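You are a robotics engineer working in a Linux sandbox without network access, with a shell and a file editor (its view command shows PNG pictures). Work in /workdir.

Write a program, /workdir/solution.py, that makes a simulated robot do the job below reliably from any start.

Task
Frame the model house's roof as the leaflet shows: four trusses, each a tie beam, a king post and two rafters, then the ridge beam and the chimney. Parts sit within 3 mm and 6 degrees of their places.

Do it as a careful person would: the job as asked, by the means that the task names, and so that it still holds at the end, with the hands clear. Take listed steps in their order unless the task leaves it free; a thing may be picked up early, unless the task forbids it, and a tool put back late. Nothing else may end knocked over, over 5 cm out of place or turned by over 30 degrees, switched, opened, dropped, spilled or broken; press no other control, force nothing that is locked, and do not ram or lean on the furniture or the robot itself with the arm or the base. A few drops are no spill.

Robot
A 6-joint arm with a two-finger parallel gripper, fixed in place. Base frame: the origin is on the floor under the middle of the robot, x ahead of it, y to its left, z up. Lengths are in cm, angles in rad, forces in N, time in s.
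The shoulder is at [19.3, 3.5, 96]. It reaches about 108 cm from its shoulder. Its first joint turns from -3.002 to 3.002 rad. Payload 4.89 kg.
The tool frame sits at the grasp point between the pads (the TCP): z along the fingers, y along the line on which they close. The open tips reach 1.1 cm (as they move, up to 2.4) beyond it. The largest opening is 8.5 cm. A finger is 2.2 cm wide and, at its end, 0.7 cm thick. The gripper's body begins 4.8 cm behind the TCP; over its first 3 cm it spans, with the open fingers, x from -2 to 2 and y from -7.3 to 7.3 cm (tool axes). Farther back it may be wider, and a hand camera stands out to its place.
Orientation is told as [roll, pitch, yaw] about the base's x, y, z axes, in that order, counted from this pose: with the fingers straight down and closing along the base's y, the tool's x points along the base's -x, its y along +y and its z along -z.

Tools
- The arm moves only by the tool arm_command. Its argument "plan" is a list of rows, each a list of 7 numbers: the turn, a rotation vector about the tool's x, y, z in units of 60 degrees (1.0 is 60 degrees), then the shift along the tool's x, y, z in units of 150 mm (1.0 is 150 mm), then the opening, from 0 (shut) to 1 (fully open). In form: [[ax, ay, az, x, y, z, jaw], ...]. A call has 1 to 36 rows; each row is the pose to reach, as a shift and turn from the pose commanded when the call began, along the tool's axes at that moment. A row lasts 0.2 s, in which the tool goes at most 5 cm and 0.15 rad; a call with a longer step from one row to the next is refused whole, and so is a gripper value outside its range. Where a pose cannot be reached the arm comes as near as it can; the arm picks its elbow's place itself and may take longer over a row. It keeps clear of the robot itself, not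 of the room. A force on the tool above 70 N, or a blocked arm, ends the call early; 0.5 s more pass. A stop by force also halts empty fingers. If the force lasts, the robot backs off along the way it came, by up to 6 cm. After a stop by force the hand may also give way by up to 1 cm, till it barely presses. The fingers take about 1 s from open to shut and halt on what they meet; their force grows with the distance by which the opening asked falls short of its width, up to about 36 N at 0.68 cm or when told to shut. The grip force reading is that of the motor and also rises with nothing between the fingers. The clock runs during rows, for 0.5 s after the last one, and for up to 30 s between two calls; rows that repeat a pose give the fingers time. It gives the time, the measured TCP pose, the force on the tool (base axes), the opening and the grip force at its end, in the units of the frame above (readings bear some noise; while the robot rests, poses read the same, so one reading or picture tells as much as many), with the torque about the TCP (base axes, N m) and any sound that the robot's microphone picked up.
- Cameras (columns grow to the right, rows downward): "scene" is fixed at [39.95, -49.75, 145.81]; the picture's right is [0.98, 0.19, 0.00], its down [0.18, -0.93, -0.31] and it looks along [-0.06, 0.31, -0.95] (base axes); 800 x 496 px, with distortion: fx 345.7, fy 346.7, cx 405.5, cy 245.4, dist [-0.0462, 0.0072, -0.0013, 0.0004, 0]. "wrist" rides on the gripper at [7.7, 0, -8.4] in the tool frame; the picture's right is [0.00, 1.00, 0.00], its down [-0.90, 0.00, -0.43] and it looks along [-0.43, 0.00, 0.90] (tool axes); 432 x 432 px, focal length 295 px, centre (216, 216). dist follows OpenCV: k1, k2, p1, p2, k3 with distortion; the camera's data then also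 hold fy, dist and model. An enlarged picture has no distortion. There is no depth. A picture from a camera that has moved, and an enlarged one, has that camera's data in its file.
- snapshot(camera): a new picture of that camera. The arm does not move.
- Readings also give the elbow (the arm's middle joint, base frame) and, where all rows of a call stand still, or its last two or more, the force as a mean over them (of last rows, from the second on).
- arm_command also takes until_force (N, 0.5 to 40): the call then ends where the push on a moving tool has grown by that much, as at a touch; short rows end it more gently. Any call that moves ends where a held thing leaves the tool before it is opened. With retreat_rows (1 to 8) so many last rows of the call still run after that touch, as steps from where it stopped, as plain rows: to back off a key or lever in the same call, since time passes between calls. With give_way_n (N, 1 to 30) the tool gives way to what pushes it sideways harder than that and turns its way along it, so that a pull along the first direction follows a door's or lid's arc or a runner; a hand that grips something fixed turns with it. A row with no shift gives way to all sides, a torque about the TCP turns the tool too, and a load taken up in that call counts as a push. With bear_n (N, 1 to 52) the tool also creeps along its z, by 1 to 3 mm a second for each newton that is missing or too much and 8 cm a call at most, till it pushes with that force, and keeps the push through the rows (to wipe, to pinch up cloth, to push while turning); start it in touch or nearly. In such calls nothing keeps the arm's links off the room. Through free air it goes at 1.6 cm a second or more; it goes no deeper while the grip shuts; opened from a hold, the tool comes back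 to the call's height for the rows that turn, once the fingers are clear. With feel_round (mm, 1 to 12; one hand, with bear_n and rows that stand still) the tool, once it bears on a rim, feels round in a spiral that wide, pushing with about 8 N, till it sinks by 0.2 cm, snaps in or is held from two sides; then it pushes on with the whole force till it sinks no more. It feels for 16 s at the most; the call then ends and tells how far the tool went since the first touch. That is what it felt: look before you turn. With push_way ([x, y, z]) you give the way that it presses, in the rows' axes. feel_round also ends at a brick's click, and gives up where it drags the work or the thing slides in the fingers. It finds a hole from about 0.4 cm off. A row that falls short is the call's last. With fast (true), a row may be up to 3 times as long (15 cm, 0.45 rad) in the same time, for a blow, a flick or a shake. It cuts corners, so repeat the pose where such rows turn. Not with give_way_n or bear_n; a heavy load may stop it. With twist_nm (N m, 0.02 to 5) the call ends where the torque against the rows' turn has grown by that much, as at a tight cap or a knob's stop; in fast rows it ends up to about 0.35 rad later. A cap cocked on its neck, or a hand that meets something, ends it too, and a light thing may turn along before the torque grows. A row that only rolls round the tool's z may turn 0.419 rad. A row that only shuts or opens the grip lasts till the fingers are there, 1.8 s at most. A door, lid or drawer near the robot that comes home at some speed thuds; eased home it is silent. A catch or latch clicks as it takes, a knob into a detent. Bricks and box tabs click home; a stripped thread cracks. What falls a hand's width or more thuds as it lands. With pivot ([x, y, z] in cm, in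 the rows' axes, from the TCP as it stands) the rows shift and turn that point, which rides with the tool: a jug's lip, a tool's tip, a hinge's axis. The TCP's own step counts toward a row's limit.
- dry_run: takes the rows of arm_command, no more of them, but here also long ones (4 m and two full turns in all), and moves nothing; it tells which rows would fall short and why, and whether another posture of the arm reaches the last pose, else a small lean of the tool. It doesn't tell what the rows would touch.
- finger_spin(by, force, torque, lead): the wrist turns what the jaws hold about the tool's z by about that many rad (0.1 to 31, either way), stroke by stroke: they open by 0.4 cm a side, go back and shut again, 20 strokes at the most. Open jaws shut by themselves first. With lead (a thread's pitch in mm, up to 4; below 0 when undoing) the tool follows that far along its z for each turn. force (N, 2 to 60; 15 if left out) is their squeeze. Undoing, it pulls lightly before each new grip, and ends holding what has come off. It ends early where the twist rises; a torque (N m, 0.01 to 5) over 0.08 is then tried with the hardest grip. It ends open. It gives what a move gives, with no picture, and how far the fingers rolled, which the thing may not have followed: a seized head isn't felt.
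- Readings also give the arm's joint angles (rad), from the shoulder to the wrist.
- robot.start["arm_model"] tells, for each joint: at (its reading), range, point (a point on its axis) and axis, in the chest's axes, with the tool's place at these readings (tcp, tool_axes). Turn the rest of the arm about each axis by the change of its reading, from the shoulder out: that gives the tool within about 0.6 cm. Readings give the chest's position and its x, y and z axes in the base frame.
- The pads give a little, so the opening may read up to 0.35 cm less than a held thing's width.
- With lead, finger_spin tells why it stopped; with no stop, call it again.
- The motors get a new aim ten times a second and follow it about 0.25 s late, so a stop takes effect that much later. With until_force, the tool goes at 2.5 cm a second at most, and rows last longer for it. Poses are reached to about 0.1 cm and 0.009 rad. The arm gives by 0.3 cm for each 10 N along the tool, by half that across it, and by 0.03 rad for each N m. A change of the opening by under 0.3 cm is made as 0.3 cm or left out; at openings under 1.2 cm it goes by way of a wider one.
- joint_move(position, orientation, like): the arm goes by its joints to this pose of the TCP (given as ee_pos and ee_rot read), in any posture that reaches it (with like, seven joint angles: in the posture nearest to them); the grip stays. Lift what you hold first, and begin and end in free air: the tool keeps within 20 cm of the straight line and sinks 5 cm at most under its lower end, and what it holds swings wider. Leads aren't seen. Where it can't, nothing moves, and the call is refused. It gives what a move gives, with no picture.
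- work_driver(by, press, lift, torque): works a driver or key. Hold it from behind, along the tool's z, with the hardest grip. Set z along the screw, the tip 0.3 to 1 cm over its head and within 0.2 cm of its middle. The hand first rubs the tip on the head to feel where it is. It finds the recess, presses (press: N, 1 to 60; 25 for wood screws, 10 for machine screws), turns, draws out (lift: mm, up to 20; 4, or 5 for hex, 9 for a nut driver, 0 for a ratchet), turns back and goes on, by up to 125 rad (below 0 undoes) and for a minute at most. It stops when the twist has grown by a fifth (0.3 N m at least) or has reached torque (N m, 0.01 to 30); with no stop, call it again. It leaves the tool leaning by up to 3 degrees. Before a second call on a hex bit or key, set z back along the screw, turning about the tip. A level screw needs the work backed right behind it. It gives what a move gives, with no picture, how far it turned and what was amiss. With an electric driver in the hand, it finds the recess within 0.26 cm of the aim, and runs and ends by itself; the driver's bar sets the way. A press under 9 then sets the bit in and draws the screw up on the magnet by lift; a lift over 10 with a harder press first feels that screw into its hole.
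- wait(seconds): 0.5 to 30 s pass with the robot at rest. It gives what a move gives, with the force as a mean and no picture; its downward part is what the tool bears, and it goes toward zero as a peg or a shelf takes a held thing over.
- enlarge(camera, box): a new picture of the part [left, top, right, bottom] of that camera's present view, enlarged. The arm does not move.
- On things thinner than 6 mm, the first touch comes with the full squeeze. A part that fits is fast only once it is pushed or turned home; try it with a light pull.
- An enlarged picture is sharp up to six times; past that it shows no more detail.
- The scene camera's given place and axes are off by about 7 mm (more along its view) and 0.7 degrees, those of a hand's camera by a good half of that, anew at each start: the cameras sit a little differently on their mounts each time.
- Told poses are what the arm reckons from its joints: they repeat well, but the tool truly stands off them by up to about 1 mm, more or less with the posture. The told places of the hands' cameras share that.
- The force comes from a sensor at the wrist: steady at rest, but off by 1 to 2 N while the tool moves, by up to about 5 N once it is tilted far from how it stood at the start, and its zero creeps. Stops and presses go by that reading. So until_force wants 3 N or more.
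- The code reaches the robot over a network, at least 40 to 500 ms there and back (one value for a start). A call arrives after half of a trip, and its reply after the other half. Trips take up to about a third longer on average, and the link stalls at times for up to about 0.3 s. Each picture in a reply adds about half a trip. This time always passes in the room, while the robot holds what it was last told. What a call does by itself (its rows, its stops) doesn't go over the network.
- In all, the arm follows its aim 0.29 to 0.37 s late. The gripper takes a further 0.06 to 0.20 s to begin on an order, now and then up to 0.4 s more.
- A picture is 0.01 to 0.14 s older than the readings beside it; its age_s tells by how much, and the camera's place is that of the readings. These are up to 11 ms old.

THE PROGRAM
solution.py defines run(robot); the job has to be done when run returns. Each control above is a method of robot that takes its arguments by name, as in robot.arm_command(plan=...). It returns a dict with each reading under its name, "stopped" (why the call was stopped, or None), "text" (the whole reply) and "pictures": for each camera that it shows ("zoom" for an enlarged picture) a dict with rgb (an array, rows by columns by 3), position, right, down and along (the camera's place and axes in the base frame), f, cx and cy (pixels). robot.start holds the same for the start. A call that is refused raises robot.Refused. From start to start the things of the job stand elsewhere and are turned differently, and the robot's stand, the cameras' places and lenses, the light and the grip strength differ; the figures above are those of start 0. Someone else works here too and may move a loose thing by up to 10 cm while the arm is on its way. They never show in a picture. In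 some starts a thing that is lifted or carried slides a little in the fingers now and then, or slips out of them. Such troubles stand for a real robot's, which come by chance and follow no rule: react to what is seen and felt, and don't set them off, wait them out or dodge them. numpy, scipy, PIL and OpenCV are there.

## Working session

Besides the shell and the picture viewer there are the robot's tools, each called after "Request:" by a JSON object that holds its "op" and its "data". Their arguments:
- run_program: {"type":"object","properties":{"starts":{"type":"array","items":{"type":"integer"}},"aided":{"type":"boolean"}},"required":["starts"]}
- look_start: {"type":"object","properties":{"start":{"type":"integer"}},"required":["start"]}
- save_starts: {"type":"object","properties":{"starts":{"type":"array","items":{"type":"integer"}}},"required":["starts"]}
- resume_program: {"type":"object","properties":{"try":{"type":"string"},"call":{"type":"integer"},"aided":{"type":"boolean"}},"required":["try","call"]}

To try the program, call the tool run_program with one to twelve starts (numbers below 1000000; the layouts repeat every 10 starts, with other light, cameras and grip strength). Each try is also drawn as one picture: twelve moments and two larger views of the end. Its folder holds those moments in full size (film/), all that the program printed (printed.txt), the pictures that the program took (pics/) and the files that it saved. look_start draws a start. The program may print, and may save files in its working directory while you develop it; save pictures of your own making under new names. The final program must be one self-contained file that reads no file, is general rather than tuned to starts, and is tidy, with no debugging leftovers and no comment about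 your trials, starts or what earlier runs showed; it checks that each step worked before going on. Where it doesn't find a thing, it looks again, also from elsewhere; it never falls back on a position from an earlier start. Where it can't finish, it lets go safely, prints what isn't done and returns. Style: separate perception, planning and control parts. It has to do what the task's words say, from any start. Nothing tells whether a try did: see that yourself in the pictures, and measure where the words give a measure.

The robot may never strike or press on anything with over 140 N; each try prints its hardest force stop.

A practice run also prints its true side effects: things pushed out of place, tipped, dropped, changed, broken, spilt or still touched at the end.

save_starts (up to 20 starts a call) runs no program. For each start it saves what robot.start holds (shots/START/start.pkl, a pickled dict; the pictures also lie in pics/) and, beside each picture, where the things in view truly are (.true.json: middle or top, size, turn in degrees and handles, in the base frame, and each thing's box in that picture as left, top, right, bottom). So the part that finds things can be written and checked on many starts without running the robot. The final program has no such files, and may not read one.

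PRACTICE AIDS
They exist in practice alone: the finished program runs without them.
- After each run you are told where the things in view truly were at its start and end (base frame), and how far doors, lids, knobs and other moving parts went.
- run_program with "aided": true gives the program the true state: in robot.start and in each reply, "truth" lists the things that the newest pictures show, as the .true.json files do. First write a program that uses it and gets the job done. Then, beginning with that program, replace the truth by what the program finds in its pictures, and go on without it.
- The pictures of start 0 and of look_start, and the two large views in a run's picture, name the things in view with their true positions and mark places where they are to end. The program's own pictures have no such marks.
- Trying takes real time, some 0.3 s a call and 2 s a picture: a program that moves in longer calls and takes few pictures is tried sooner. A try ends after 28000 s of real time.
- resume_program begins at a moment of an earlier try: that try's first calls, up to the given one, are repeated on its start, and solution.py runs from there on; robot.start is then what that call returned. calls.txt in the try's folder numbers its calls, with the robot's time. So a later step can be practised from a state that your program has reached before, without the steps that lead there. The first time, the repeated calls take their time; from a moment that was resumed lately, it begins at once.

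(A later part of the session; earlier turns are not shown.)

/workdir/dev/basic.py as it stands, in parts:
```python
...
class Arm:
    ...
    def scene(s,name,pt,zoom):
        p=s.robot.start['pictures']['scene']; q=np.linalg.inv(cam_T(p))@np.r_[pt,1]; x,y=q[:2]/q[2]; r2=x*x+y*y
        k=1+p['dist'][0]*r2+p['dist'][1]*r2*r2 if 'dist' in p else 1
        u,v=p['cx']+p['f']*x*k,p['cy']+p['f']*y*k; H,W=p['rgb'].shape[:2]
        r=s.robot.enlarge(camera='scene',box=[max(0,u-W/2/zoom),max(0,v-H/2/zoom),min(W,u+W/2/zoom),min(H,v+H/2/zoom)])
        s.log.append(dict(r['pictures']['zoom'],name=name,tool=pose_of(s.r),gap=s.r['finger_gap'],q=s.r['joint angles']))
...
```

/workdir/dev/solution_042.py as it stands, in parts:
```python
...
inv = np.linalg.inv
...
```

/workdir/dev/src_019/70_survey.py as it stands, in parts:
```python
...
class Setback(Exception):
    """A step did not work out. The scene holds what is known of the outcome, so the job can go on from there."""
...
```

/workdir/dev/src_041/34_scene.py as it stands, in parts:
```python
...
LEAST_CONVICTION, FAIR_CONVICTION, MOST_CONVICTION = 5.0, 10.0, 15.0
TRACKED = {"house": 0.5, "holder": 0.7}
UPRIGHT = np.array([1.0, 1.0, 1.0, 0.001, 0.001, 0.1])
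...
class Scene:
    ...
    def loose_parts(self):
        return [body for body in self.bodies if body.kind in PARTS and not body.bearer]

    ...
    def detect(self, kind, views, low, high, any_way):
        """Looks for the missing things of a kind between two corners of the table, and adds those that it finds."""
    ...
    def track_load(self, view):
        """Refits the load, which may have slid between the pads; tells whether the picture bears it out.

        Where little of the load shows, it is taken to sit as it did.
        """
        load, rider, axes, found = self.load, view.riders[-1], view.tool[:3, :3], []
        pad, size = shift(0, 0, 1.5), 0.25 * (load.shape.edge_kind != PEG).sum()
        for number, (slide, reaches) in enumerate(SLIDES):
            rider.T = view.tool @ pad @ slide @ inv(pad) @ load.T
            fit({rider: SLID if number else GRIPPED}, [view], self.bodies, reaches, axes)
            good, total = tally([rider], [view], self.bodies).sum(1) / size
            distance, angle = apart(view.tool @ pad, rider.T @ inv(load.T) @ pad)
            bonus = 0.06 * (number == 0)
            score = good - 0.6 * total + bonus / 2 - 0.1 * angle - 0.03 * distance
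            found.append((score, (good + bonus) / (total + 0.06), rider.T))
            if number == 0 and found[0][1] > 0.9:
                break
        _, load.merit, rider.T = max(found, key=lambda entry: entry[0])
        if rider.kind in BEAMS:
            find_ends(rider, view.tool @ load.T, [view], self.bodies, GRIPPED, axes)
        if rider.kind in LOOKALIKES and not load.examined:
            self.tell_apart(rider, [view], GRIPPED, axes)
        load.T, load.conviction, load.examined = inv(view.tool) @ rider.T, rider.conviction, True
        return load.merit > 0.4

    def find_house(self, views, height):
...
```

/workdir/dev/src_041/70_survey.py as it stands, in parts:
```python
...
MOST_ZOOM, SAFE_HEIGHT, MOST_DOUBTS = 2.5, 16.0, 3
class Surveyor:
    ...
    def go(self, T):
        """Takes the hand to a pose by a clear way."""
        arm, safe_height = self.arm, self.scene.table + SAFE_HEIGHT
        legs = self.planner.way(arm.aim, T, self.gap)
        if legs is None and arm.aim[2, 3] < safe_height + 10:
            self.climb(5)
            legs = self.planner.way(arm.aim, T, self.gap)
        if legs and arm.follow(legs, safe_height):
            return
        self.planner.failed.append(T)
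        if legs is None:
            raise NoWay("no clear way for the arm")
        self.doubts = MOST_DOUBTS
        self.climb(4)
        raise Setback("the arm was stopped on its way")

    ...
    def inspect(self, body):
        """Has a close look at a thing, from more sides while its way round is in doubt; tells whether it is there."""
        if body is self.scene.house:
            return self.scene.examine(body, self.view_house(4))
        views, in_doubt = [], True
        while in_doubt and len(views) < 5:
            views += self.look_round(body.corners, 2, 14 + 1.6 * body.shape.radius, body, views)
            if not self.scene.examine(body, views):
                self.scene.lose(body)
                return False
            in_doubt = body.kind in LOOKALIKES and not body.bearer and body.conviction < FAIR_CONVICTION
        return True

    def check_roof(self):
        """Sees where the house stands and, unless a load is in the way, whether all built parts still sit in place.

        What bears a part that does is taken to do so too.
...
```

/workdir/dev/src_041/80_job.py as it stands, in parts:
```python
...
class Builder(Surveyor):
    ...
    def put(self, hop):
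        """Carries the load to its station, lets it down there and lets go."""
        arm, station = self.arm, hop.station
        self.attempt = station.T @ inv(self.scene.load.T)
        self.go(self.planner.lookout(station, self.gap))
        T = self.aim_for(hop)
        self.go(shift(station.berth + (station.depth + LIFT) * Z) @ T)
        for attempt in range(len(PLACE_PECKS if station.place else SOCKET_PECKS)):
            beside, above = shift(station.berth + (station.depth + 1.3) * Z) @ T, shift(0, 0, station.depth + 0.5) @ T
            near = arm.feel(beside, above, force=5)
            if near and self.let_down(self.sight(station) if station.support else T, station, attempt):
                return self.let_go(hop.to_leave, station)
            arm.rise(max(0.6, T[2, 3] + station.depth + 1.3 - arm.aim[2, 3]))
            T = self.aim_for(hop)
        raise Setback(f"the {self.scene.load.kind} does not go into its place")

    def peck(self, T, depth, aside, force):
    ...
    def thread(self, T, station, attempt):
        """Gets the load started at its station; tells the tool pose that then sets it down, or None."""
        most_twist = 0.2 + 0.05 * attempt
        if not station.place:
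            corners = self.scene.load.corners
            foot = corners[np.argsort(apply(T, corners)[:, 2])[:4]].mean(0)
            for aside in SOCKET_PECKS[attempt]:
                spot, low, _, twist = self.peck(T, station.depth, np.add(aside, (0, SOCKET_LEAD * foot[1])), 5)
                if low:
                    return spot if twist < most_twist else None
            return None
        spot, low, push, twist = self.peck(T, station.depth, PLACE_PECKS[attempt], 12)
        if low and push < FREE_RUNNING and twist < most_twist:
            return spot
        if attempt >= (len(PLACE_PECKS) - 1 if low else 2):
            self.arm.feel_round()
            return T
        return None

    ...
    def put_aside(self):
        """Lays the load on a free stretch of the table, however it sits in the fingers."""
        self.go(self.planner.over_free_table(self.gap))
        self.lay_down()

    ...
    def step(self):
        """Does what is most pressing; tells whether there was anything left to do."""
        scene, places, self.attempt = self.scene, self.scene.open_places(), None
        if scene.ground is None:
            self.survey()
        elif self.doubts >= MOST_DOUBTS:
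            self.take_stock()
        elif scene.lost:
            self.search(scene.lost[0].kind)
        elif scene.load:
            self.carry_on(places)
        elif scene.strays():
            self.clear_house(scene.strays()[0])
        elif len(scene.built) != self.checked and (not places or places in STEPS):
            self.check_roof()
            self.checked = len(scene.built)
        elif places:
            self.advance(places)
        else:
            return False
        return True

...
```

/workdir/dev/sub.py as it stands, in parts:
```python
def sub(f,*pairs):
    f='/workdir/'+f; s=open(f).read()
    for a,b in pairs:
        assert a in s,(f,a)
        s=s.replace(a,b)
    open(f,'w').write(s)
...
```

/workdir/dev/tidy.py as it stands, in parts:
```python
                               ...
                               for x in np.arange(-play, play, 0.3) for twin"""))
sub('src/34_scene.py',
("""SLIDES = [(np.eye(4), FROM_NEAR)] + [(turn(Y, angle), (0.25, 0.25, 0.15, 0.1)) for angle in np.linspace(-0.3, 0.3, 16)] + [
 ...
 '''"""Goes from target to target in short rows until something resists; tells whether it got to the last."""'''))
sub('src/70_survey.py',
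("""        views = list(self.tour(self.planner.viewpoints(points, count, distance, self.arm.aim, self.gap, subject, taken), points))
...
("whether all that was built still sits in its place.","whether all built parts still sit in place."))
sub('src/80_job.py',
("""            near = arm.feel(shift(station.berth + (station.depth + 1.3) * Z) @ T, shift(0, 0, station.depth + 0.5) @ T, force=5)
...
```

View /workdir/v/ev.png

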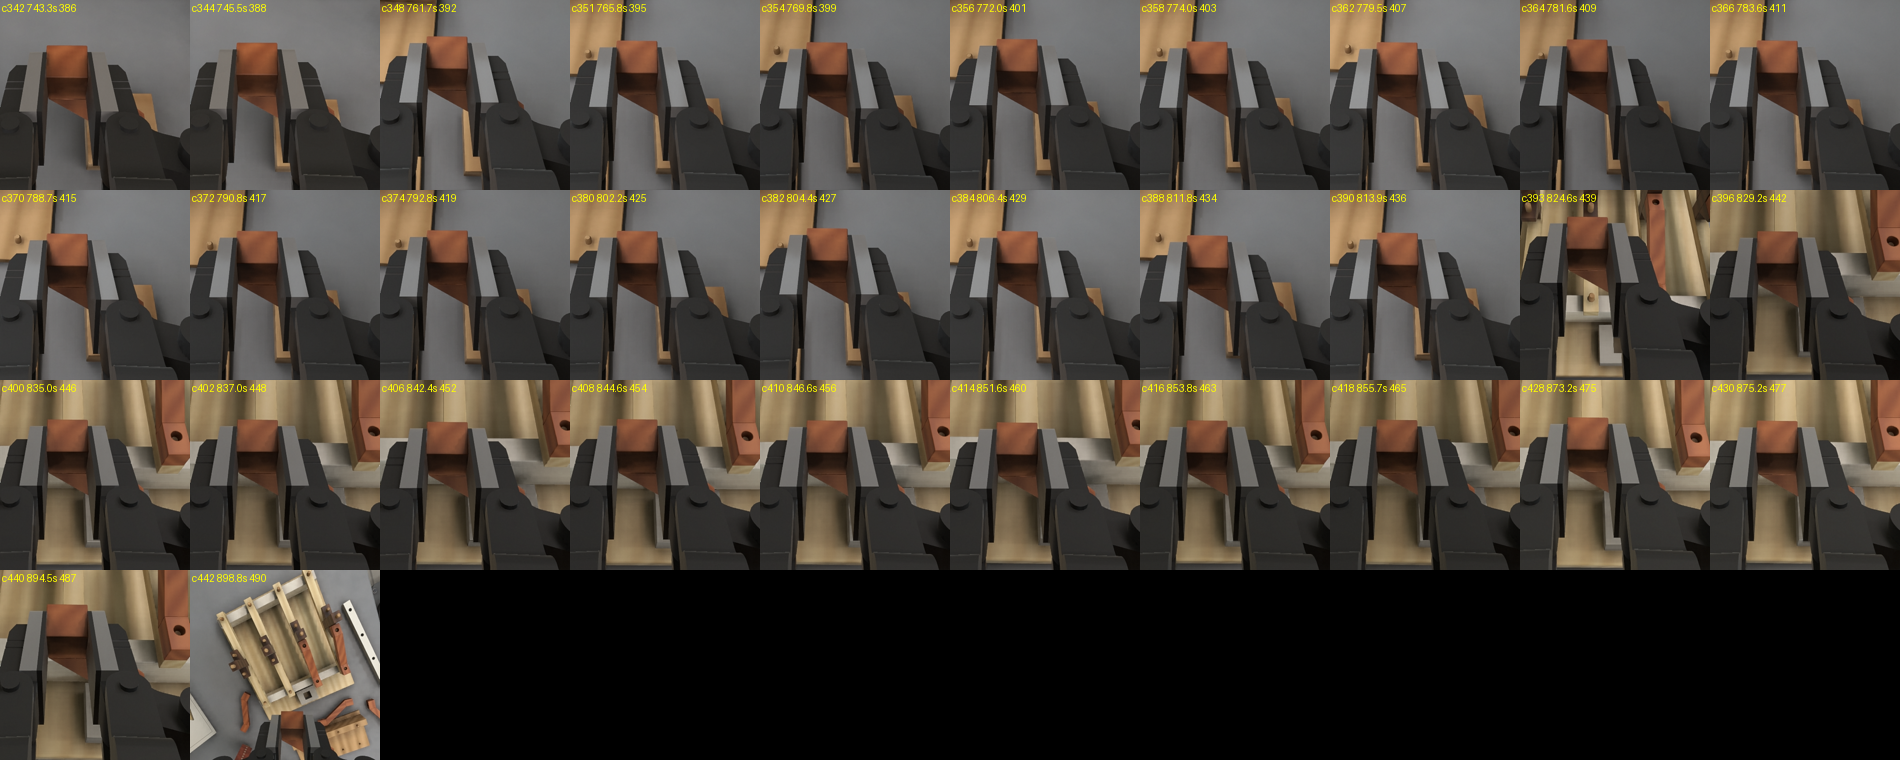

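```bash
cd /workdir && cp -r src dev/src_042 && python3 - <<'EOF'
import sys; sys.path.insert(0,'dev')
from sub import sub
sub('src/34_scene.py',
 ('TRACKED = {"house": 0.5, "holder": 0.7}',
  '# The share of its edges that a picture has to bear out for a support or a load to count as being tracked.\n'
  'TRACKED = {"house": 0.5, "holder": 0.7, "tie": 0.55, "post": 0.55, "rafter": 0.68, "ridge": 0.55, "chimney": 0.4}'),
 ('        return load.merit > 0.4\n','        return load.merit > TRACKED[load.kind]\n'))
sub('src/70_survey.py',
 ('        self.doubts = MOST_DOUBTS\n','        self.doubts += MOST_DOUBTS\n'),
 ('''        """Has a close look at a thing, from more sides while its way round is in doubt; tells whether it is there."""
''','''        """Has a close look at a thing, from more sides while its way round is in doubt; tells whether it is there.

        Missing parts of its kind are looked for right beside it, where two can pass for one from afar.
        """
'''),
 ('''body.conviction < FAIR_CONVICTION
        return True
''','''body.conviction < FAIR_CONVICTION
        if body in self.scene.loose_parts():
            middle, radius = body.middle[:2], body.shape.radius + 10
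            self.scene.detect(body.kind, views, middle - radius, middle + radius, True)
        return True
'''))
sub('src/80_job.py',
 ('''        arm, station = self.arm, hop.station
        self.attempt = station.T @ inv(self.scene.load.T)
''','''        arm, load, station = self.arm, self.scene.load, hop.station
        self.attempt = station.T @ inv(load.T)
'''),
 ('''        raise Setback(f"the {self.scene.load.kind} does not go into its place")
''','''        if not station.place:
            self.put_aside()
        raise Setback(f"the {load.kind} does not go into {'its place' if station.place else 'a socket'}")
'''),
 ('''        """Carries the load to its station, lets it down there and lets go."""
''','''        """Carries the load to its station, lets it down there and lets go.

        A load that fails at a mere stopover is put aside, to be taken afresh.
        """
'''),
 ('''        """Does what is most pressing; tells whether there was anything left to do."""
''','''        """Does what is most pressing; tells whether there was anything left to do.

        Taking stock leads past the table's edges, so a load is put aside first unless that keeps failing.
        """
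'''),
 ('''        elif self.doubts >= MOST_DOUBTS:
''','''        elif scene.load and MOST_DOUBTS <= self.doubts <= 2 * MOST_DOUBTS:
            self.put_aside()
        elif self.doubts >= MOST_DOUBTS:
'''))
EOF
diff -r dev/src_042 src | grep -c '^[<>]'; echo 'dict()' > dev/cfg.txt; dev/build.sh dev/tail.py; cat src/*.py | awk 'length>120' | wc -l
```

```text
35
2710 solution.py
0
```

Request:
{"op": "run_program", "data": {"starts": [110,111,112,113,114,115,116,117,118,119]}}

```text
start 110: the program ran to its end; ended at 1480 s after 664 calls; force stops 0; side effects: none; picture: runs/043_start110/film.png
truly, at the start (base frame, cm): model house middle [63.5, -10.0, 77.8], turned -90.0 degrees; rafter middle [73.6, 8.1, 75.2], turned 121.0 degrees; rafter middle [48.6, 12.3, 74.7], turned 59.0 degrees; rafter middle [63.4, 14.6, 77.2], turned 90.0 degrees; rafter middle [80.8, -12.9, 74.7], turned 27.0 degrees; rafter middle [45.3, 15.9, 74.7], turned -91.0 degrees; rafter middle [64.6, 31.2, 77.2], turned -49.0 degrees; rafter middle [48.9, 29.4, 75.3], turned 145.0 degrees; rafter middle [81.0, 37.6, 74.7], turned -26.0 degrees; tie beam middle [60.3, -35.2, 74.7], turned -3.0 degrees; king post middle [54.0, -51.3, 79.5], turned -100.0 degrees; tie beam middle [46.0, -35.7, 74.7], turned -88.0 degrees; king post middle [58.6, -52.2, 79.5], turned -100.0 degrees; tie beam middle [82.0, -42.0, 74.7], turned -85.0 degrees; king post middle [63.2, -53.0, 79.5], turned -100.0 degrees; tie beam middle [66.2, -42.3, 74.7], turned 3.0 degrees
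truly, at the end (base frame, cm): model house middle [63.5, -9.9, 77.8], turned -90.0 degrees; rafter middle [54.6, -6.0, 83.2], turned 90.0 degrees; rafter middle [60.6, -17.3, 83.2], turned -90.0 degrees; rafter middle [60.5, -6.0, 83.2], turned 90.0 degrees; rafter middle [54.5, -17.3, 83.2], turned -91.0 degrees; rafter middle [66.5, -17.3, 83.2], turned -90.0 degrees; rafter middle [66.5, -6.0, 83.2], turned 90.0 degrees; rafter middle [72.5, -6.0, 83.2], turned 90.0 degrees; rafter middle [72.5, -17.3, 83.2], turned -90.0 degrees; tie beam middle [54.5, -11.7, 79.9], turned -90.0 degrees; king post middle [54.6, -11.6, 84.3], turned 90.0 degrees; tie beam middle [60.5, -11.7, 79.9], turned 90.0 degrees; king post middle [60.5, -11.7, 84.3], turned -90.0 degrees; tie beam middle [72.5, -11.7, 79.9], turned 90.0 degrees; king post middle [66.5, -11.6, 84.3], turned -90.0 degrees; tie beam middle [66.5, -11.7, 79.9], turned -90.0 degrees
[278] Trying again: a part slipped out of the fingers.
[531] Trying again: a part slipped out of the fingers.
[548] Trying again: a part slipped out of the fingers.
[566] Trying again: a part slipped out of the fingers.
[664] The roof is framed.

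start 111: the program ran to its end; ended at 1822 s after 776 calls; force stops 0; side effects: none; picture: runs/043_start111/film.png
truly, at the start (base frame, cm): model house middle [62.2, 46.7, 77.8], turned 140.0 degrees; rafter middle [30.3, 48.6, 75.2], turned -95.0 degrees; rafter middle [40.7, 43.4, 74.7], turned -45.0 degrees; rafter middle [41.5, 64.6, 75.3], turned 103.0 degrees; rafter middle [15.6, 53.7, 74.7], turned -22.0 degrees; rafter middle [15.9, 79.0, 74.7], turned -70.0 degrees; rafter middle [19.8, 61.2, 75.3], turned -6.0 degrees; rafter middle [32.5, 82.2, 74.7], turned -112.0 degrees; rafter middle [37.8, 73.3, 75.1], turned 87.0 degrees; tie beam middle [69.1, 29.7, 74.7], turned 43.0 degrees; king post middle [81.3, 13.6, 79.5], turned -42.0 degrees; tie beam middle [68.7, 22.3, 74.7], turned 52.0 degrees; king post middle [84.5, 17.1, 79.5], turned -42.0 degrees; tie beam middle [73.8, 18.3, 74.7], turned 59.0 degrees; king post middle [87.7, 20.5, 79.5], turned -42.0 degrees; tie beam middle [90.4, 8.0, 74.7], turned 63.0 degrees
truly, at the end (base frame, cm): model house middle [62.1, 46.7, 77.8], turned 140.0 degrees; rafter middle [54.6, 49.2, 83.2], turned 139.0 degrees; rafter middle [58.5, 53.8, 83.2], turned 140.0 degrees; rafter middle [50.7, 44.6, 83.2], turned 140.0 degrees; rafter middle [70.9, 51.1, 83.2], turned -41.0 degrees; rafter middle [67.1, 46.5, 83.2], turned -40.0 degrees; rafter middle [62.3, 58.4, 83.2], turned 140.0 degrees; rafter middle [63.1, 41.8, 83.2], turned -40.0 degrees; rafter middle [59.3, 37.3, 83.2], turned -40.0 degrees; tie beam middle [66.6, 54.7, 79.9], turned 140.0 degrees; king post middle [55.0, 40.9, 84.3], turned 139.0 degrees; tie beam middle [62.8, 50.1, 79.9], turned 140.0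 degrees; king post middle [58.8, 45.5, 84.3], turned 140.0 degrees; tie beam middle [58.8, 45.5, 79.9], turned -40.0 degrees; king post middle [66.6, 54.7, 84.3], turned -40.0 degrees; tie beam middle [55.0, 40.9, 79.9], turned 140.0 degrees
[267] Trying again: a rafter lies otherwise than thought.
[776] The roof is framed.

start 112: the program ran to its end; ended at 2006 s after 780 calls; force stops 0; side effects: none; picture: runs/043_start112/film.png
truly, at the start (base frame, cm): model house middle [46.4, 45.7, 77.8], turned 46.0 degrees; rafter middle [12.6, 59.6, 75.3], turned -141.0 degrees; rafter middle [42.9, 67.0, 74.7], turned -125.0 degrees; rafter middle [26.0, 51.2, 74.7], turned 74.0 degrees; rafter middle [34.4, 68.9, 74.7], turned 62.0 degrees; rafter middle [2.8, 62.8, 74.7], turned 142.0 degrees; rafter middle [10.8, 72.1, 77.2], turned -45.0 degrees; rafter middle [14.1, 75.5, 77.2], turned -45.0 degrees; rafter middle [20.2, 85.1, 75.0], turned 41.0 degrees; tie beam middle [53.4, 32.9, 74.7], turned 45.0 degrees; king post middle [59.6, 5.8, 79.5], turned -49.0 degrees; tie beam middle [69.1, 49.5, 74.7], turned 119.0 degrees; king post middle [63.1, 8.9, 79.5], turned -49.0 degrees; tie beam middle [56.6, 28.6, 74.7], turned -132.0 degrees; king post middle [66.7, 12.0, 79.5], turned -49.0 degrees; tie beam middle [58.7, 17.9, 74.7], turned 43.0 degrees
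truly, at the end (base frame, cm): model house middle [46.4, 45.7, 77.8], turned 46.0 degrees; rafter middle [50.2, 36.7, 83.2], turned -134.0 degrees; rafter middle [49.4, 53.1, 83.2], turned 47.0 degrees; rafter middle [58.0, 44.8, 83.2], turned 46.0 degrees; rafter middle [45.0, 57.3, 83.2], turned 46.0 degrees; rafter middle [37.2, 49.1, 83.2], turned -133.0 degrees; rafter middle [41.6, 45.0, 83.2], turned -134.0 degrees; rafter middle [45.8, 40.9, 83.2], turned -134.0 degrees; rafter middle [53.7, 49.0, 83.2], turned 46.0 degrees; tie beam middle [54.1, 40.7, 79.9], turned 46.0 degrees; king post middle [41.1, 53.2, 84.3], turned -134.0 degrees; tie beam middle [45.5, 49.0, 79.9], turned -134.0 degrees; king post middle [45.5, 49.0, 84.3], turned -134.0 degrees; tie beam middle [49.8, 44.9, 79.9], turned -134.0 degrees; king post middle [49.8, 44.9, 84.3], turned 45.0 degrees; tie beam middle [41.1, 53.2, 79.9], turned -134.0 degrees
[293] Trying again: a part slipped out of the fingers.
[487] Trying again: a part slipped out of the fingers.
[780] The roof is framed.

start 113: the program ran to its end; ended at 1379 s after 611 calls; force stops 0; side effects: none; picture: runs/043_start113/film.png
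truly, at the start (base frame, cm): model house middle [46.0, 56.9, 77.8], turned -42.0 degrees; rafter middle [57.7, 67.4, 74.7], turned 106.0 degrees; rafter middle [26.3, 68.8, 77.2], turned 127.0 degrees; rafter middle [38.7, 81.8, 75.0], turned -7.0 degrees; rafter middle [31.4, 74.7, 75.8], turned 81.0 degrees; rafter middle [14.9, 89.9, 74.7], turned -161.0 degrees; rafter middle [19.4, 61.9, 74.7], turned 134.0 degrees; rafter middle [12.9, 61.4, 74.7], turned 123.0 degrees; rafter middle [31.3, 96.8, 75.1], turned 98.0 degrees; tie beam middle [56.2, 41.7, 74.7], turned 46.0 degrees; king post middle [77.8, 22.5, 79.5], turned -27.0 degrees; tie beam middle [64.7, 39.9, 74.7], turned 31.0 degrees; king post middle [80.0, 26.7, 79.5], turned -27.0 degrees; tie beam middle [59.6, 22.1, 74.7], turned 144.0 degrees; king post middle [82.1, 30.9, 79.5], turned -27.0 degrees; tie beam middle [76.3, 40.8, 74.7], turned 37.0 degrees
truly, at the end (base frame, cm): model house middle [46.0, 56.9, 77.8], turned -42.0 degrees; rafter middle [57.5, 58.5, 83.2], turned -42.0 degrees; rafter middle [41.2, 57.3, 83.2], turned 138.0 degrees; rafter middle [45.5, 45.3, 83.2], turned -42.0 degrees; rafter middle [37.1, 52.8, 83.2], turned 138.0 degrees; rafter middle [49.4, 49.7, 83.2], turned -43.0 degrees; rafter middle [49.2, 66.1, 83.2], turned 138.0 degrees; rafter middle [45.2, 61.7, 83.2], turned 137.0 degrees; rafter middle [53.5, 54.1, 83.2], turned -43.0 degrees; tie beam middle [41.3, 49.0, 79.9], turned -42.0 degrees; king post middle [53.4, 62.3, 84.3], turned -42.0 degrees; tie beam middle [45.3, 53.4, 79.9], turned 138.0 degrees; king post middle [49.3, 57.9, 84.3], turned 138.0 degrees; tie beam middle [53.4, 62.3, 79.9], turned -42.0 degrees; king post middle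 [45.3, 53.4, 84.3], turned -43.0 degrees; tie beam middle [49.4, 57.9, 79.9], turned 138.0 degrees
[611] The roof is framed.

start 114: the program ran to its end; ended at 4982 s after 2449 calls; force stops 0; side effects: none; picture: runs/043_start114/film.png
truly, at the start (base frame, cm): model house middle [55.5, 48.5, 77.8], turned -45.0 degrees; rafter middle [23.6, 55.9, 74.7], turned 132.0 degrees; rafter middle [35.1, 45.8, 74.7], turned 121.0 degrees; rafter middle [31.9, 61.4, 75.8], turned 5.0 degrees; rafter middle [62.3, 69.0, 74.7], turned -24.0 degrees; rafter middle [13.1, 74.8, 74.7], turned 22.0 degrees; rafter middle [43.7, 82.1, 74.7], turned -168.0 degrees; rafter middle [27.9, 71.9, 75.3], turned -51.0 degrees; rafter middle [54.1, 81.7, 74.7], turned 42.0 degrees; tie beam middle [62.1, 29.2, 74.7], turned 41.0 degrees; king post middle [78.6, 13.0, 79.5], turned -47.0 degrees; tie beam middle [74.7, 31.3, 74.7], turned -126.0 degrees; king post middle [82.0, 16.2, 79.5], turned -47.0 degrees; tie beam middle [84.1, 46.3, 74.7], turned 132.0 degrees; king post middle [85.5, 19.4, 79.5], turned -47.0 degrees; tie beam middle [79.4, 24.9, 74.7], turned 37.0 degrees
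truly, at the end (base frame, cm): model house middle [54.8, 45.4, 77.8], turned -50.0 degrees; rafter middle [54.7, 50.2, 83.2], turned 130.0 degrees; rafter middle [52.8, 34.0, 83.2], turned -50.0 degrees; rafter middle [45.4, 42.5, 83.2], turned 131.0 degrees; rafter middle [78.0, 33.1, 75.2], turned 90.0 degrees; rafter middle [59.1, 54.2, 83.2], turned 131.0 degrees; rafter middle [43.7, 82.1, 74.7], turned -168.0 degrees; rafter middle [50.0, 46.4, 83.2], turned 131.0 degrees; rafter middle [57.3, 37.9, 83.2], turned -50.0 degrees; tie beam middle [49.1, 38.3, 79.9], turned 130.0 degrees; king post middle [62.8, 49.9, 84.3], turned -49.0 degrees; tie beam middle [53.7, 42.1, 79.9], turned 131.0 degrees; king post middle [49.1, 38.3, 84.3], turned -49.0 degrees; tie beam middle [58.3, 46.0, 79.9], turned 130.0 degrees; king post middle [53.7, 42.2, 84.3], turned -49.0 degrees; tie beam middle [62.8, 49.9, 79.9], turned -50.0 degrees
[105] Trying again: a part slipped out of the fingers.
[288] Trying again: a part slipped out of the fingers.
[392] Trying again: a part slipped out of the fingers.
[440] Trying again: a part slipped out of the fingers.
[798] Trying again: the house may have moved.
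[809] Trying again: the house may have moved.
[820] Trying again: the house may have moved.
[985] Trying again: a tie is not to be found.
[1067] Trying again: a tie is not to be found.
[1181] Trying again: a tie is not to be found.
[1217] Trying again: a tie is not to be found.
[1253] Trying again: a tie is not to be found.
[1289] Trying again: a tie is not to be found.
[1325] Trying again: a tie is not to be found.
[1359] Trying again: a tie is not to be found.
[1395] Trying again: a tie is not to be found.
[1431] Trying again: a tie is not to be found.
[1467] Trying again: a tie is not to be found.
[1503] Trying again: a tie is not to be found.
[1537] Trying again: a tie is not to be found.
[1573] Trying again: a tie is not to be found.
[1609] Trying again: a tie is not to be found.
[1645] Trying again: a tie is not to be found.
[1681] Trying again: a tie is not to be found.
[1715] Trying again: a tie is not to be found.
[1751] Trying again: a tie is not to be found.
[1787] Trying again: a tie is not to be found.
[1823] Trying again: a tie is not to be found.
[1859] Trying again: a tie is not to be found.
[1893] Trying again: a tie is not to be found.
[1929] Trying again: a tie is not to be found.
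[1965] Trying again: a tie is not to be found.
[2001] Trying again: a tie is not to be found.
[2037] Trying again: a tie is not to be found.
[2071] Trying again: a tie is not to be found.
[2107] Trying again: a tie is not to be found.
[2143] Trying again: a tie is not to be found.
[2179] Trying again: a tie is not to be found.
[2215] Trying again: a tie is not to be found.
[2249] Trying again: a tie is not to be found.
[2285] Trying again: a tie is not to be found.
[2321] Trying again: a tie is not to be found.
[2415] Trying again: a tie is not to be found.
[2449] Trying again: a tie is not to be found.
[2449] Not done: tie beam 1, tie beam 2, rafter 3 on the far side, rafter 4 on the far side, ridge beam, ch

start 115: the program ran to its end; ended at 2298 s after 831 calls; force stops 0; side effects: none; picture: runs/043_start115/film.png
truly, at the start (base frame, cm): model house middle [59.7, 44.2, 77.8], turned -46.0 degrees; rafter middle [19.0, 57.5, 74.7], turned 121.0 degrees; rafter middle [44.3, 80.2, 74.7], turned 10.0 degrees; rafter middle [48.7, 58.5, 74.7], turned 14.0 degrees; rafter middle [57.9, 69.2, 74.7], turned 44.0 degrees; rafter middle [39.8, 80.0, 75.1], turned -174.0 degrees; rafter middle [17.5, 56.1, 74.7], turned 117.0 degrees; rafter middle [22.8, 78.8, 74.7], turned -10.0 degrees; rafter middle [50.8, 75.5, 74.7], turned 92.0 degrees; tie beam middle [62.1, 19.1, 74.7], turned 140.0 degrees; king post middle [81.9, 18.8, 79.5], turned -61.0 degrees; tie beam middle [75.9, 31.9, 74.7], turned 65.0 degrees; king post middle [86.0, 21.0, 79.5], turned -61.0 degrees; tie beam middle [77.6, 22.8, 74.7], turned 45.0 degrees; king post middle [90.1, 23.3, 79.5], turned -61.0 degrees; tie beam middle [101.3, 18.0, 74.7], turned -143.0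 degrees
truly, at the end (base frame, cm): model house middle [59.7, 44.2, 77.8], turned -46.0 degrees; rafter middle [67.0, 41.0, 83.2], turned -46.0 degrees; rafter middle [62.6, 36.8, 83.2], turned -46.0 degrees; rafter middle [59.2, 49.1, 83.2], turned 134.0 degrees; rafter middle [50.5, 40.9, 83.2], turned 134.0 degrees; rafter middle [63.6, 53.3, 83.2], turned 134.0 degrees; rafter middle [71.3, 45.1, 83.2], turned -46.0 degrees; rafter middle [54.9, 44.9, 83.2], turned 133.0 degrees; rafter middle [58.2, 32.6, 83.2], turned -46.0 degrees; tie beam middle [67.4, 49.2, 79.9], turned 134.0 degrees; king post middle [54.4, 36.8, 84.3], turned 132.0 degrees; tie beam middle [54.4, 36.8, 79.9], turned 134.0 degrees; king post middle [58.7, 40.8, 84.3], turned 134.0 degrees; tie beam middle [58.7, 40.8, 79.9], turned -46.0 degrees; king post middle [63.1, 45.0, 84.3], turned 134.0 degrees; tie beam middle [63.1, 45.0, 79.9], turned 134.0 degrees
[120] Trying again: the fingers did not close on a tie.
[175] Trying again: a tie is not to be found.
[396] Trying again: a rafter is not where it was.
[449] Trying again: a rafter lies otherwise than thought.
[808] Trying again: a chimney is not where it was.
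[831] The roof is framed.

start 116: the program ran to its end; ended at 1586 s after 626 calls; force stops 0; side effects: none; picture: runs/043_start116/film.png
truly, at the start (base frame, cm): model house middle [52.2, 43.9, 77.8], turned -42.0 degrees; rafter middle [24.4, 48.9, 74.7], turned -49.0 degrees; rafter middle [35.6, 52.8, 75.0], turned 38.0 degrees; rafter middle [56.5, 61.8, 74.7], turned 83.0 degrees; rafter middle [27.6, 57.8, 75.3], turned -164.0 degrees; rafter middle [11.6, 63.0, 74.7], turned -143.0 degrees; rafter middle [21.3, 69.9, 77.2], turned -48.0 degrees; rafter middle [19.4, 80.3, 74.7], turned -165.0 degrees; rafter middle [22.8, 71.9, 75.3], turned 0.0 degrees; tie beam middle [61.5, 26.8, 74.7], turned -144.0 degrees; king post middle [76.0, 0.8, 79.5], turned -25.0 degrees; tie beam middle [64.8, 20.1, 74.7], turned 49.0 degrees; king post middle [78.0, 5.1, 79.5], turned -25.0 degrees; tie beam middle [73.7, 20.0, 74.7], turned -126.0 degrees; king post middle [80.0, 9.3, 79.5], turned -25.0 degrees; tie beam middle [81.3, 40.8, 74.7], turned -62.0 degrees
truly, at the end (base frame, cm): model house middle [52.2, 43.9, 77.8], turned -42.0 degrees; rafter middle [55.3, 53.1, 83.2], turned 138.0 degrees; rafter middle [59.6, 41.2, 83.2], turned -43.0 degrees; rafter middle [63.7, 45.6, 83.2], turned -42.0 degrees; rafter middle [43.2, 39.8, 83.2], turned 138.0 degrees; rafter middle [51.6, 32.3, 83.2], turned -43.0 degrees; rafter middle [47.3, 44.3, 83.2], turned 138.0 degrees; rafter middle [55.6, 36.7, 83.2], turned -43.0 degrees; rafter middle [51.3, 48.7, 83.2], turned 138.0 degrees; tie beam middle [47.4, 36.1, 79.9], turned 138.0 degrees; king post middle [59.5, 49.3, 84.3], turned -42.0 degrees; tie beam middle [51.4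, 40.5, 79.9], turned -42.0 degrees; king post middle [55.5, 45.0, 84.3], turned -42.0 degrees; tie beam middle [59.5, 49.3, 79.9], turned 138.0 degrees; king post middle [51.4, 40.5, 84.3], turned 137.0 degrees; tie beam middle [55.5, 44.9, 79.9], turned -42.0 degrees
[626] The roof is framed.

start 117: the program ran to its end; ended at 1834 s after 798 calls; force stops 0; side effects: none; picture: runs/043_start117/film.png
truly, at the start (base frame, cm): model house middle [38.8, 49.6, 77.8], turned -43.0 degrees; rafter middle [38.9, 76.5, 74.7], turned -123.0 degrees; rafter middle [19.8, 64.6, 75.3], turned -73.0 degrees; rafter middle [23.0, 64.3, 77.2], turned 138.0 degrees; rafter middle [51.3, 64.1, 74.7], turned 35.0 degrees; rafter middle [21.6, 92.8, 74.7], turned -119.0 degrees; rafter middle [-3.0, 80.2, 74.7], turned 25.0 degrees; rafter middle [-0.9, 61.3, 74.7], turned -23.0 degrees; rafter middle [13.0, 79.4, 75.8], turned 37.0 degrees; tie beam middle [55.5, 30.6, 74.7], turned 74.0 degrees; king post middle [61.1, 13.3, 79.5], turned -53.0 degrees; tie beam middle [48.5, 14.6, 74.7], turned -35.0 degrees; king post middle [64.9, 16.1, 79.5], turned -53.0 degrees; tie beam middle [63.8, 49.3, 74.7], turned -46.0 degrees; king post middle [68.6, 19.0, 79.5], turned -53.0 degrees; tie beam middle [64.2, 25.2, 74.7], turned 43.0 degrees
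truly, at the end (base frame, cm): model house middle [38.8, 49.6, 77.8], turned -43.0 degrees; rafter middle [42.2, 58.8, 83.2], turned 137.0 degrees; rafter middle [38.0, 38.1, 83.2], turned -43.0 degrees; rafter middle [29.8, 45.7, 83.2], turned 137.0 degrees; rafter middle [33.9, 50.1, 83.2], turned 137.0 degrees; rafter middle [46.2, 46.8, 83.2], turned -43.0 degrees; rafter middle [42.2, 42.4, 83.2], turned -43.0 degrees; rafter middle [38.0, 54.5, 83.2], turned 137.0 degrees; rafter middle [50.4, 51.2, 83.2], turned -43.0 degrees; tie beam middle [38.0, 46.2, 79.9], turned -43.0 degrees; king post middle [38.0, 46.2, 84.3], turned -42.0 degrees; tie beam middle [46.3, 55.0, 79.9], turned -43.0 degrees; king post middle [33.9, 41.9, 84.3], turned -43.0 degrees; tie beam middle [33.9, 41.9, 79.9], turned -43.0 degrees; king post middle [42.1, 50.7, 84.3], turned -43.0 degrees; tie beam middle [42.2, 50.7, 79.9], turned -43.0 degrees
[302] Trying again: the holder may have moved.
[436] Trying again: a rafter lies otherwise than thought.
[604] Trying again: the rafter does not go into a socket.
[774] Trying again: a chimney is not where it was.
[798] The roof is framed.

start 118: the program ran to its end; ended at 1669 s after 614 calls; force stops 0; side effects: none; picture: runs/043_start118/film.png
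truly, at the start (base frame, cm): model house middle [57.3, -15.3, 77.8], turned -90.0 degrees; rafter middle [57.4, 7.1, 75.3], turned 164.0 degrees; rafter middle [44.3, 11.9, 74.7], turned -101.0 degrees; rafter middle [77.5, -11.2, 74.7], turned 17.0 degrees; rafter middle [90.6, 18.3, 74.7], turned -91.0 degrees; rafter middle [43.9, 25.0, 75.1], turned -121.0 degrees; rafter middle [59.7, 21.6, 75.3], turned -86.0 degrees; rafter middle [39.4, 11.8, 74.7], turned -89.0 degrees; rafter middle [75.6, 24.2, 74.7], turned -142.0 degrees; tie beam middle [56.6, -32.0, 74.7], turned 6.0 degrees; king post middle [50.9, -61.6, 79.5], turned -83.0 degrees; tie beam middle [77.9, -46.5, 74.7], turned -100.0 degrees; king post middle [55.6, -61.0, 79.5], turned -83.0 degrees; tie beam middle [41.1, -53.8, 74.7], turned 101.0 degrees; king post middle [60.2, -60.5, 79.5], turned -83.0 degrees; tie beam middle [62.1, -46.5, 74.7], turned 3.0 degrees
truly, at the end (base frame, cm): model house middle [57.3, -15.3, 77.8], turned -90.0 degrees; rafter middle [48.3, -22.6, 83.2], turned -90.0 degrees; rafter middle [54.4, -11.3, 83.2], turned 89.0 degrees; rafter middle [60.3, -22.6, 83.2], turned -91.0 degrees; rafter middle [66.3, -22.7, 83.2], turned -90.0 degrees; rafter middle [54.3, -22.6, 83.2], turned -91.0 degrees; rafter middle [48.3, -11.3, 83.2], turned 90.0 degrees; rafter middle [60.3, -11.4, 83.2], turned 90.0 degrees; rafter middle [66.3, -11.5, 83.2], turned 89.0 degrees; tie beam middle [48.3, -16.9, 79.9], turned 90.0 degrees; king post middle [66.3, -17.1, 84.3], turned 89.0 degrees; tie beam middle [60.3, -17.0, 79.9], turned 90.0 degrees; king post middle [60.3, -17.0, 84.3], turned -90.0 degrees; tie beam middle [66.3, -17.1, 79.9], turned 90.0 degrees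; king post middle [54.3, -16.9, 84.3], turned -90.0 degrees; tie beam middle [54.3, -16.9, 79.9], turned -90.0 degrees
[614] The roof is framed.

start 119: the program ran to its end; ended at 2046 s after 913 calls; force stops 0; side effects: none; picture: runs/043_start119/film.png
truly, at the start (base frame, cm): model house middle [52.3, 56.3, 77.8], turned -40.0 degrees; rafter middle [15.0, 67.0, 74.7], turned 59.0 degrees; rafter middle [30.0, 88.9, 75.3], turned -42.0 degrees; rafter middle [59.0, 80.2, 74.7], turned -46.0 degrees; rafter middle [48.6, 90.9, 74.7], turned 87.0 degrees; rafter middle [26.7, 94.4, 75.3], turned -171.0 degrees; rafter middle [18.6, 86.1, 77.2], turned -44.0 degrees; rafter middle [21.9, 89.5, 77.2], turned -44.0 degrees; rafter middle [14.0, 91.2, 75.1], turned -149.0 degrees; tie beam middle [65.7, 43.3, 74.7], turned 44.0 degrees; king post middle [77.3, 24.1, 79.5], turned -70.0 degrees; tie beam middle [67.2, 40.3, 74.7], turned 45.0 degrees; king post middle [81.7, 25.7, 79.5], turned -70.0 degrees; tie beam middle [69.9, 37.5, 74.7], turned 43.0 degrees; king post middle [86.1, 27.3, 79.5], turned -70.0 degrees; tie beam middle [69.8, 27.5, 74.7], turned 46.0 degrees
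truly, at the end (base frame, cm): model house middle [52.4, 56.3, 77.8], turned -40.0 degrees; rafter middle [51.4, 61.1, 83.2], turned 139.0 degrees; rafter middle [52.2, 44.7, 83.2], turned -41.0 degrees; rafter middle [59.9, 53.8, 83.2], turned -41.0 degrees; rafter middle [63.9, 58.4, 83.2], turned -41.0 degrees; rafter middle [56.1, 49.2, 83.2], turned -40.0 degrees; rafter middle [43.6, 52.0, 83.2], turned 140.0 degrees; rafter middle [47.5, 56.6, 83.2], turned 140.0 degrees; rafter middle [55.3, 65.7, 83.2], turned 140.0 degrees; tie beam middle [47.9, 48.3, 79.9], turned 140.0 degrees; king post middle [47.9, 48.4, 84.3], turned 139.0 degrees; tie beam middle [51.8, 52.9, 79.9], turned -40.0 degrees; king post middle [51.8, 52.9, 84.3], turned -40.0 degrees; tie beam middle [55.7, 57.5, 79.9], turned 139.0 degrees; king post middle [55.7, 57.5, 84.3], turned 139.0 degrees; tie beam middle [59.6, 62.0, 79.9], turned -41.0 degrees
[101] Trying again: the fingers did not close on a tie.
[353] Trying again: a part slipped out of the fingers.
[388] Trying again: the hand has no room to put the rafter down.
[406] Trying again: the hand has no room to put the rafter down.
[570] Trying again: a part slipped out of the fingers.
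[646] Trying again: the rafter does not go into a socket.
[913] The roof is framed.
```

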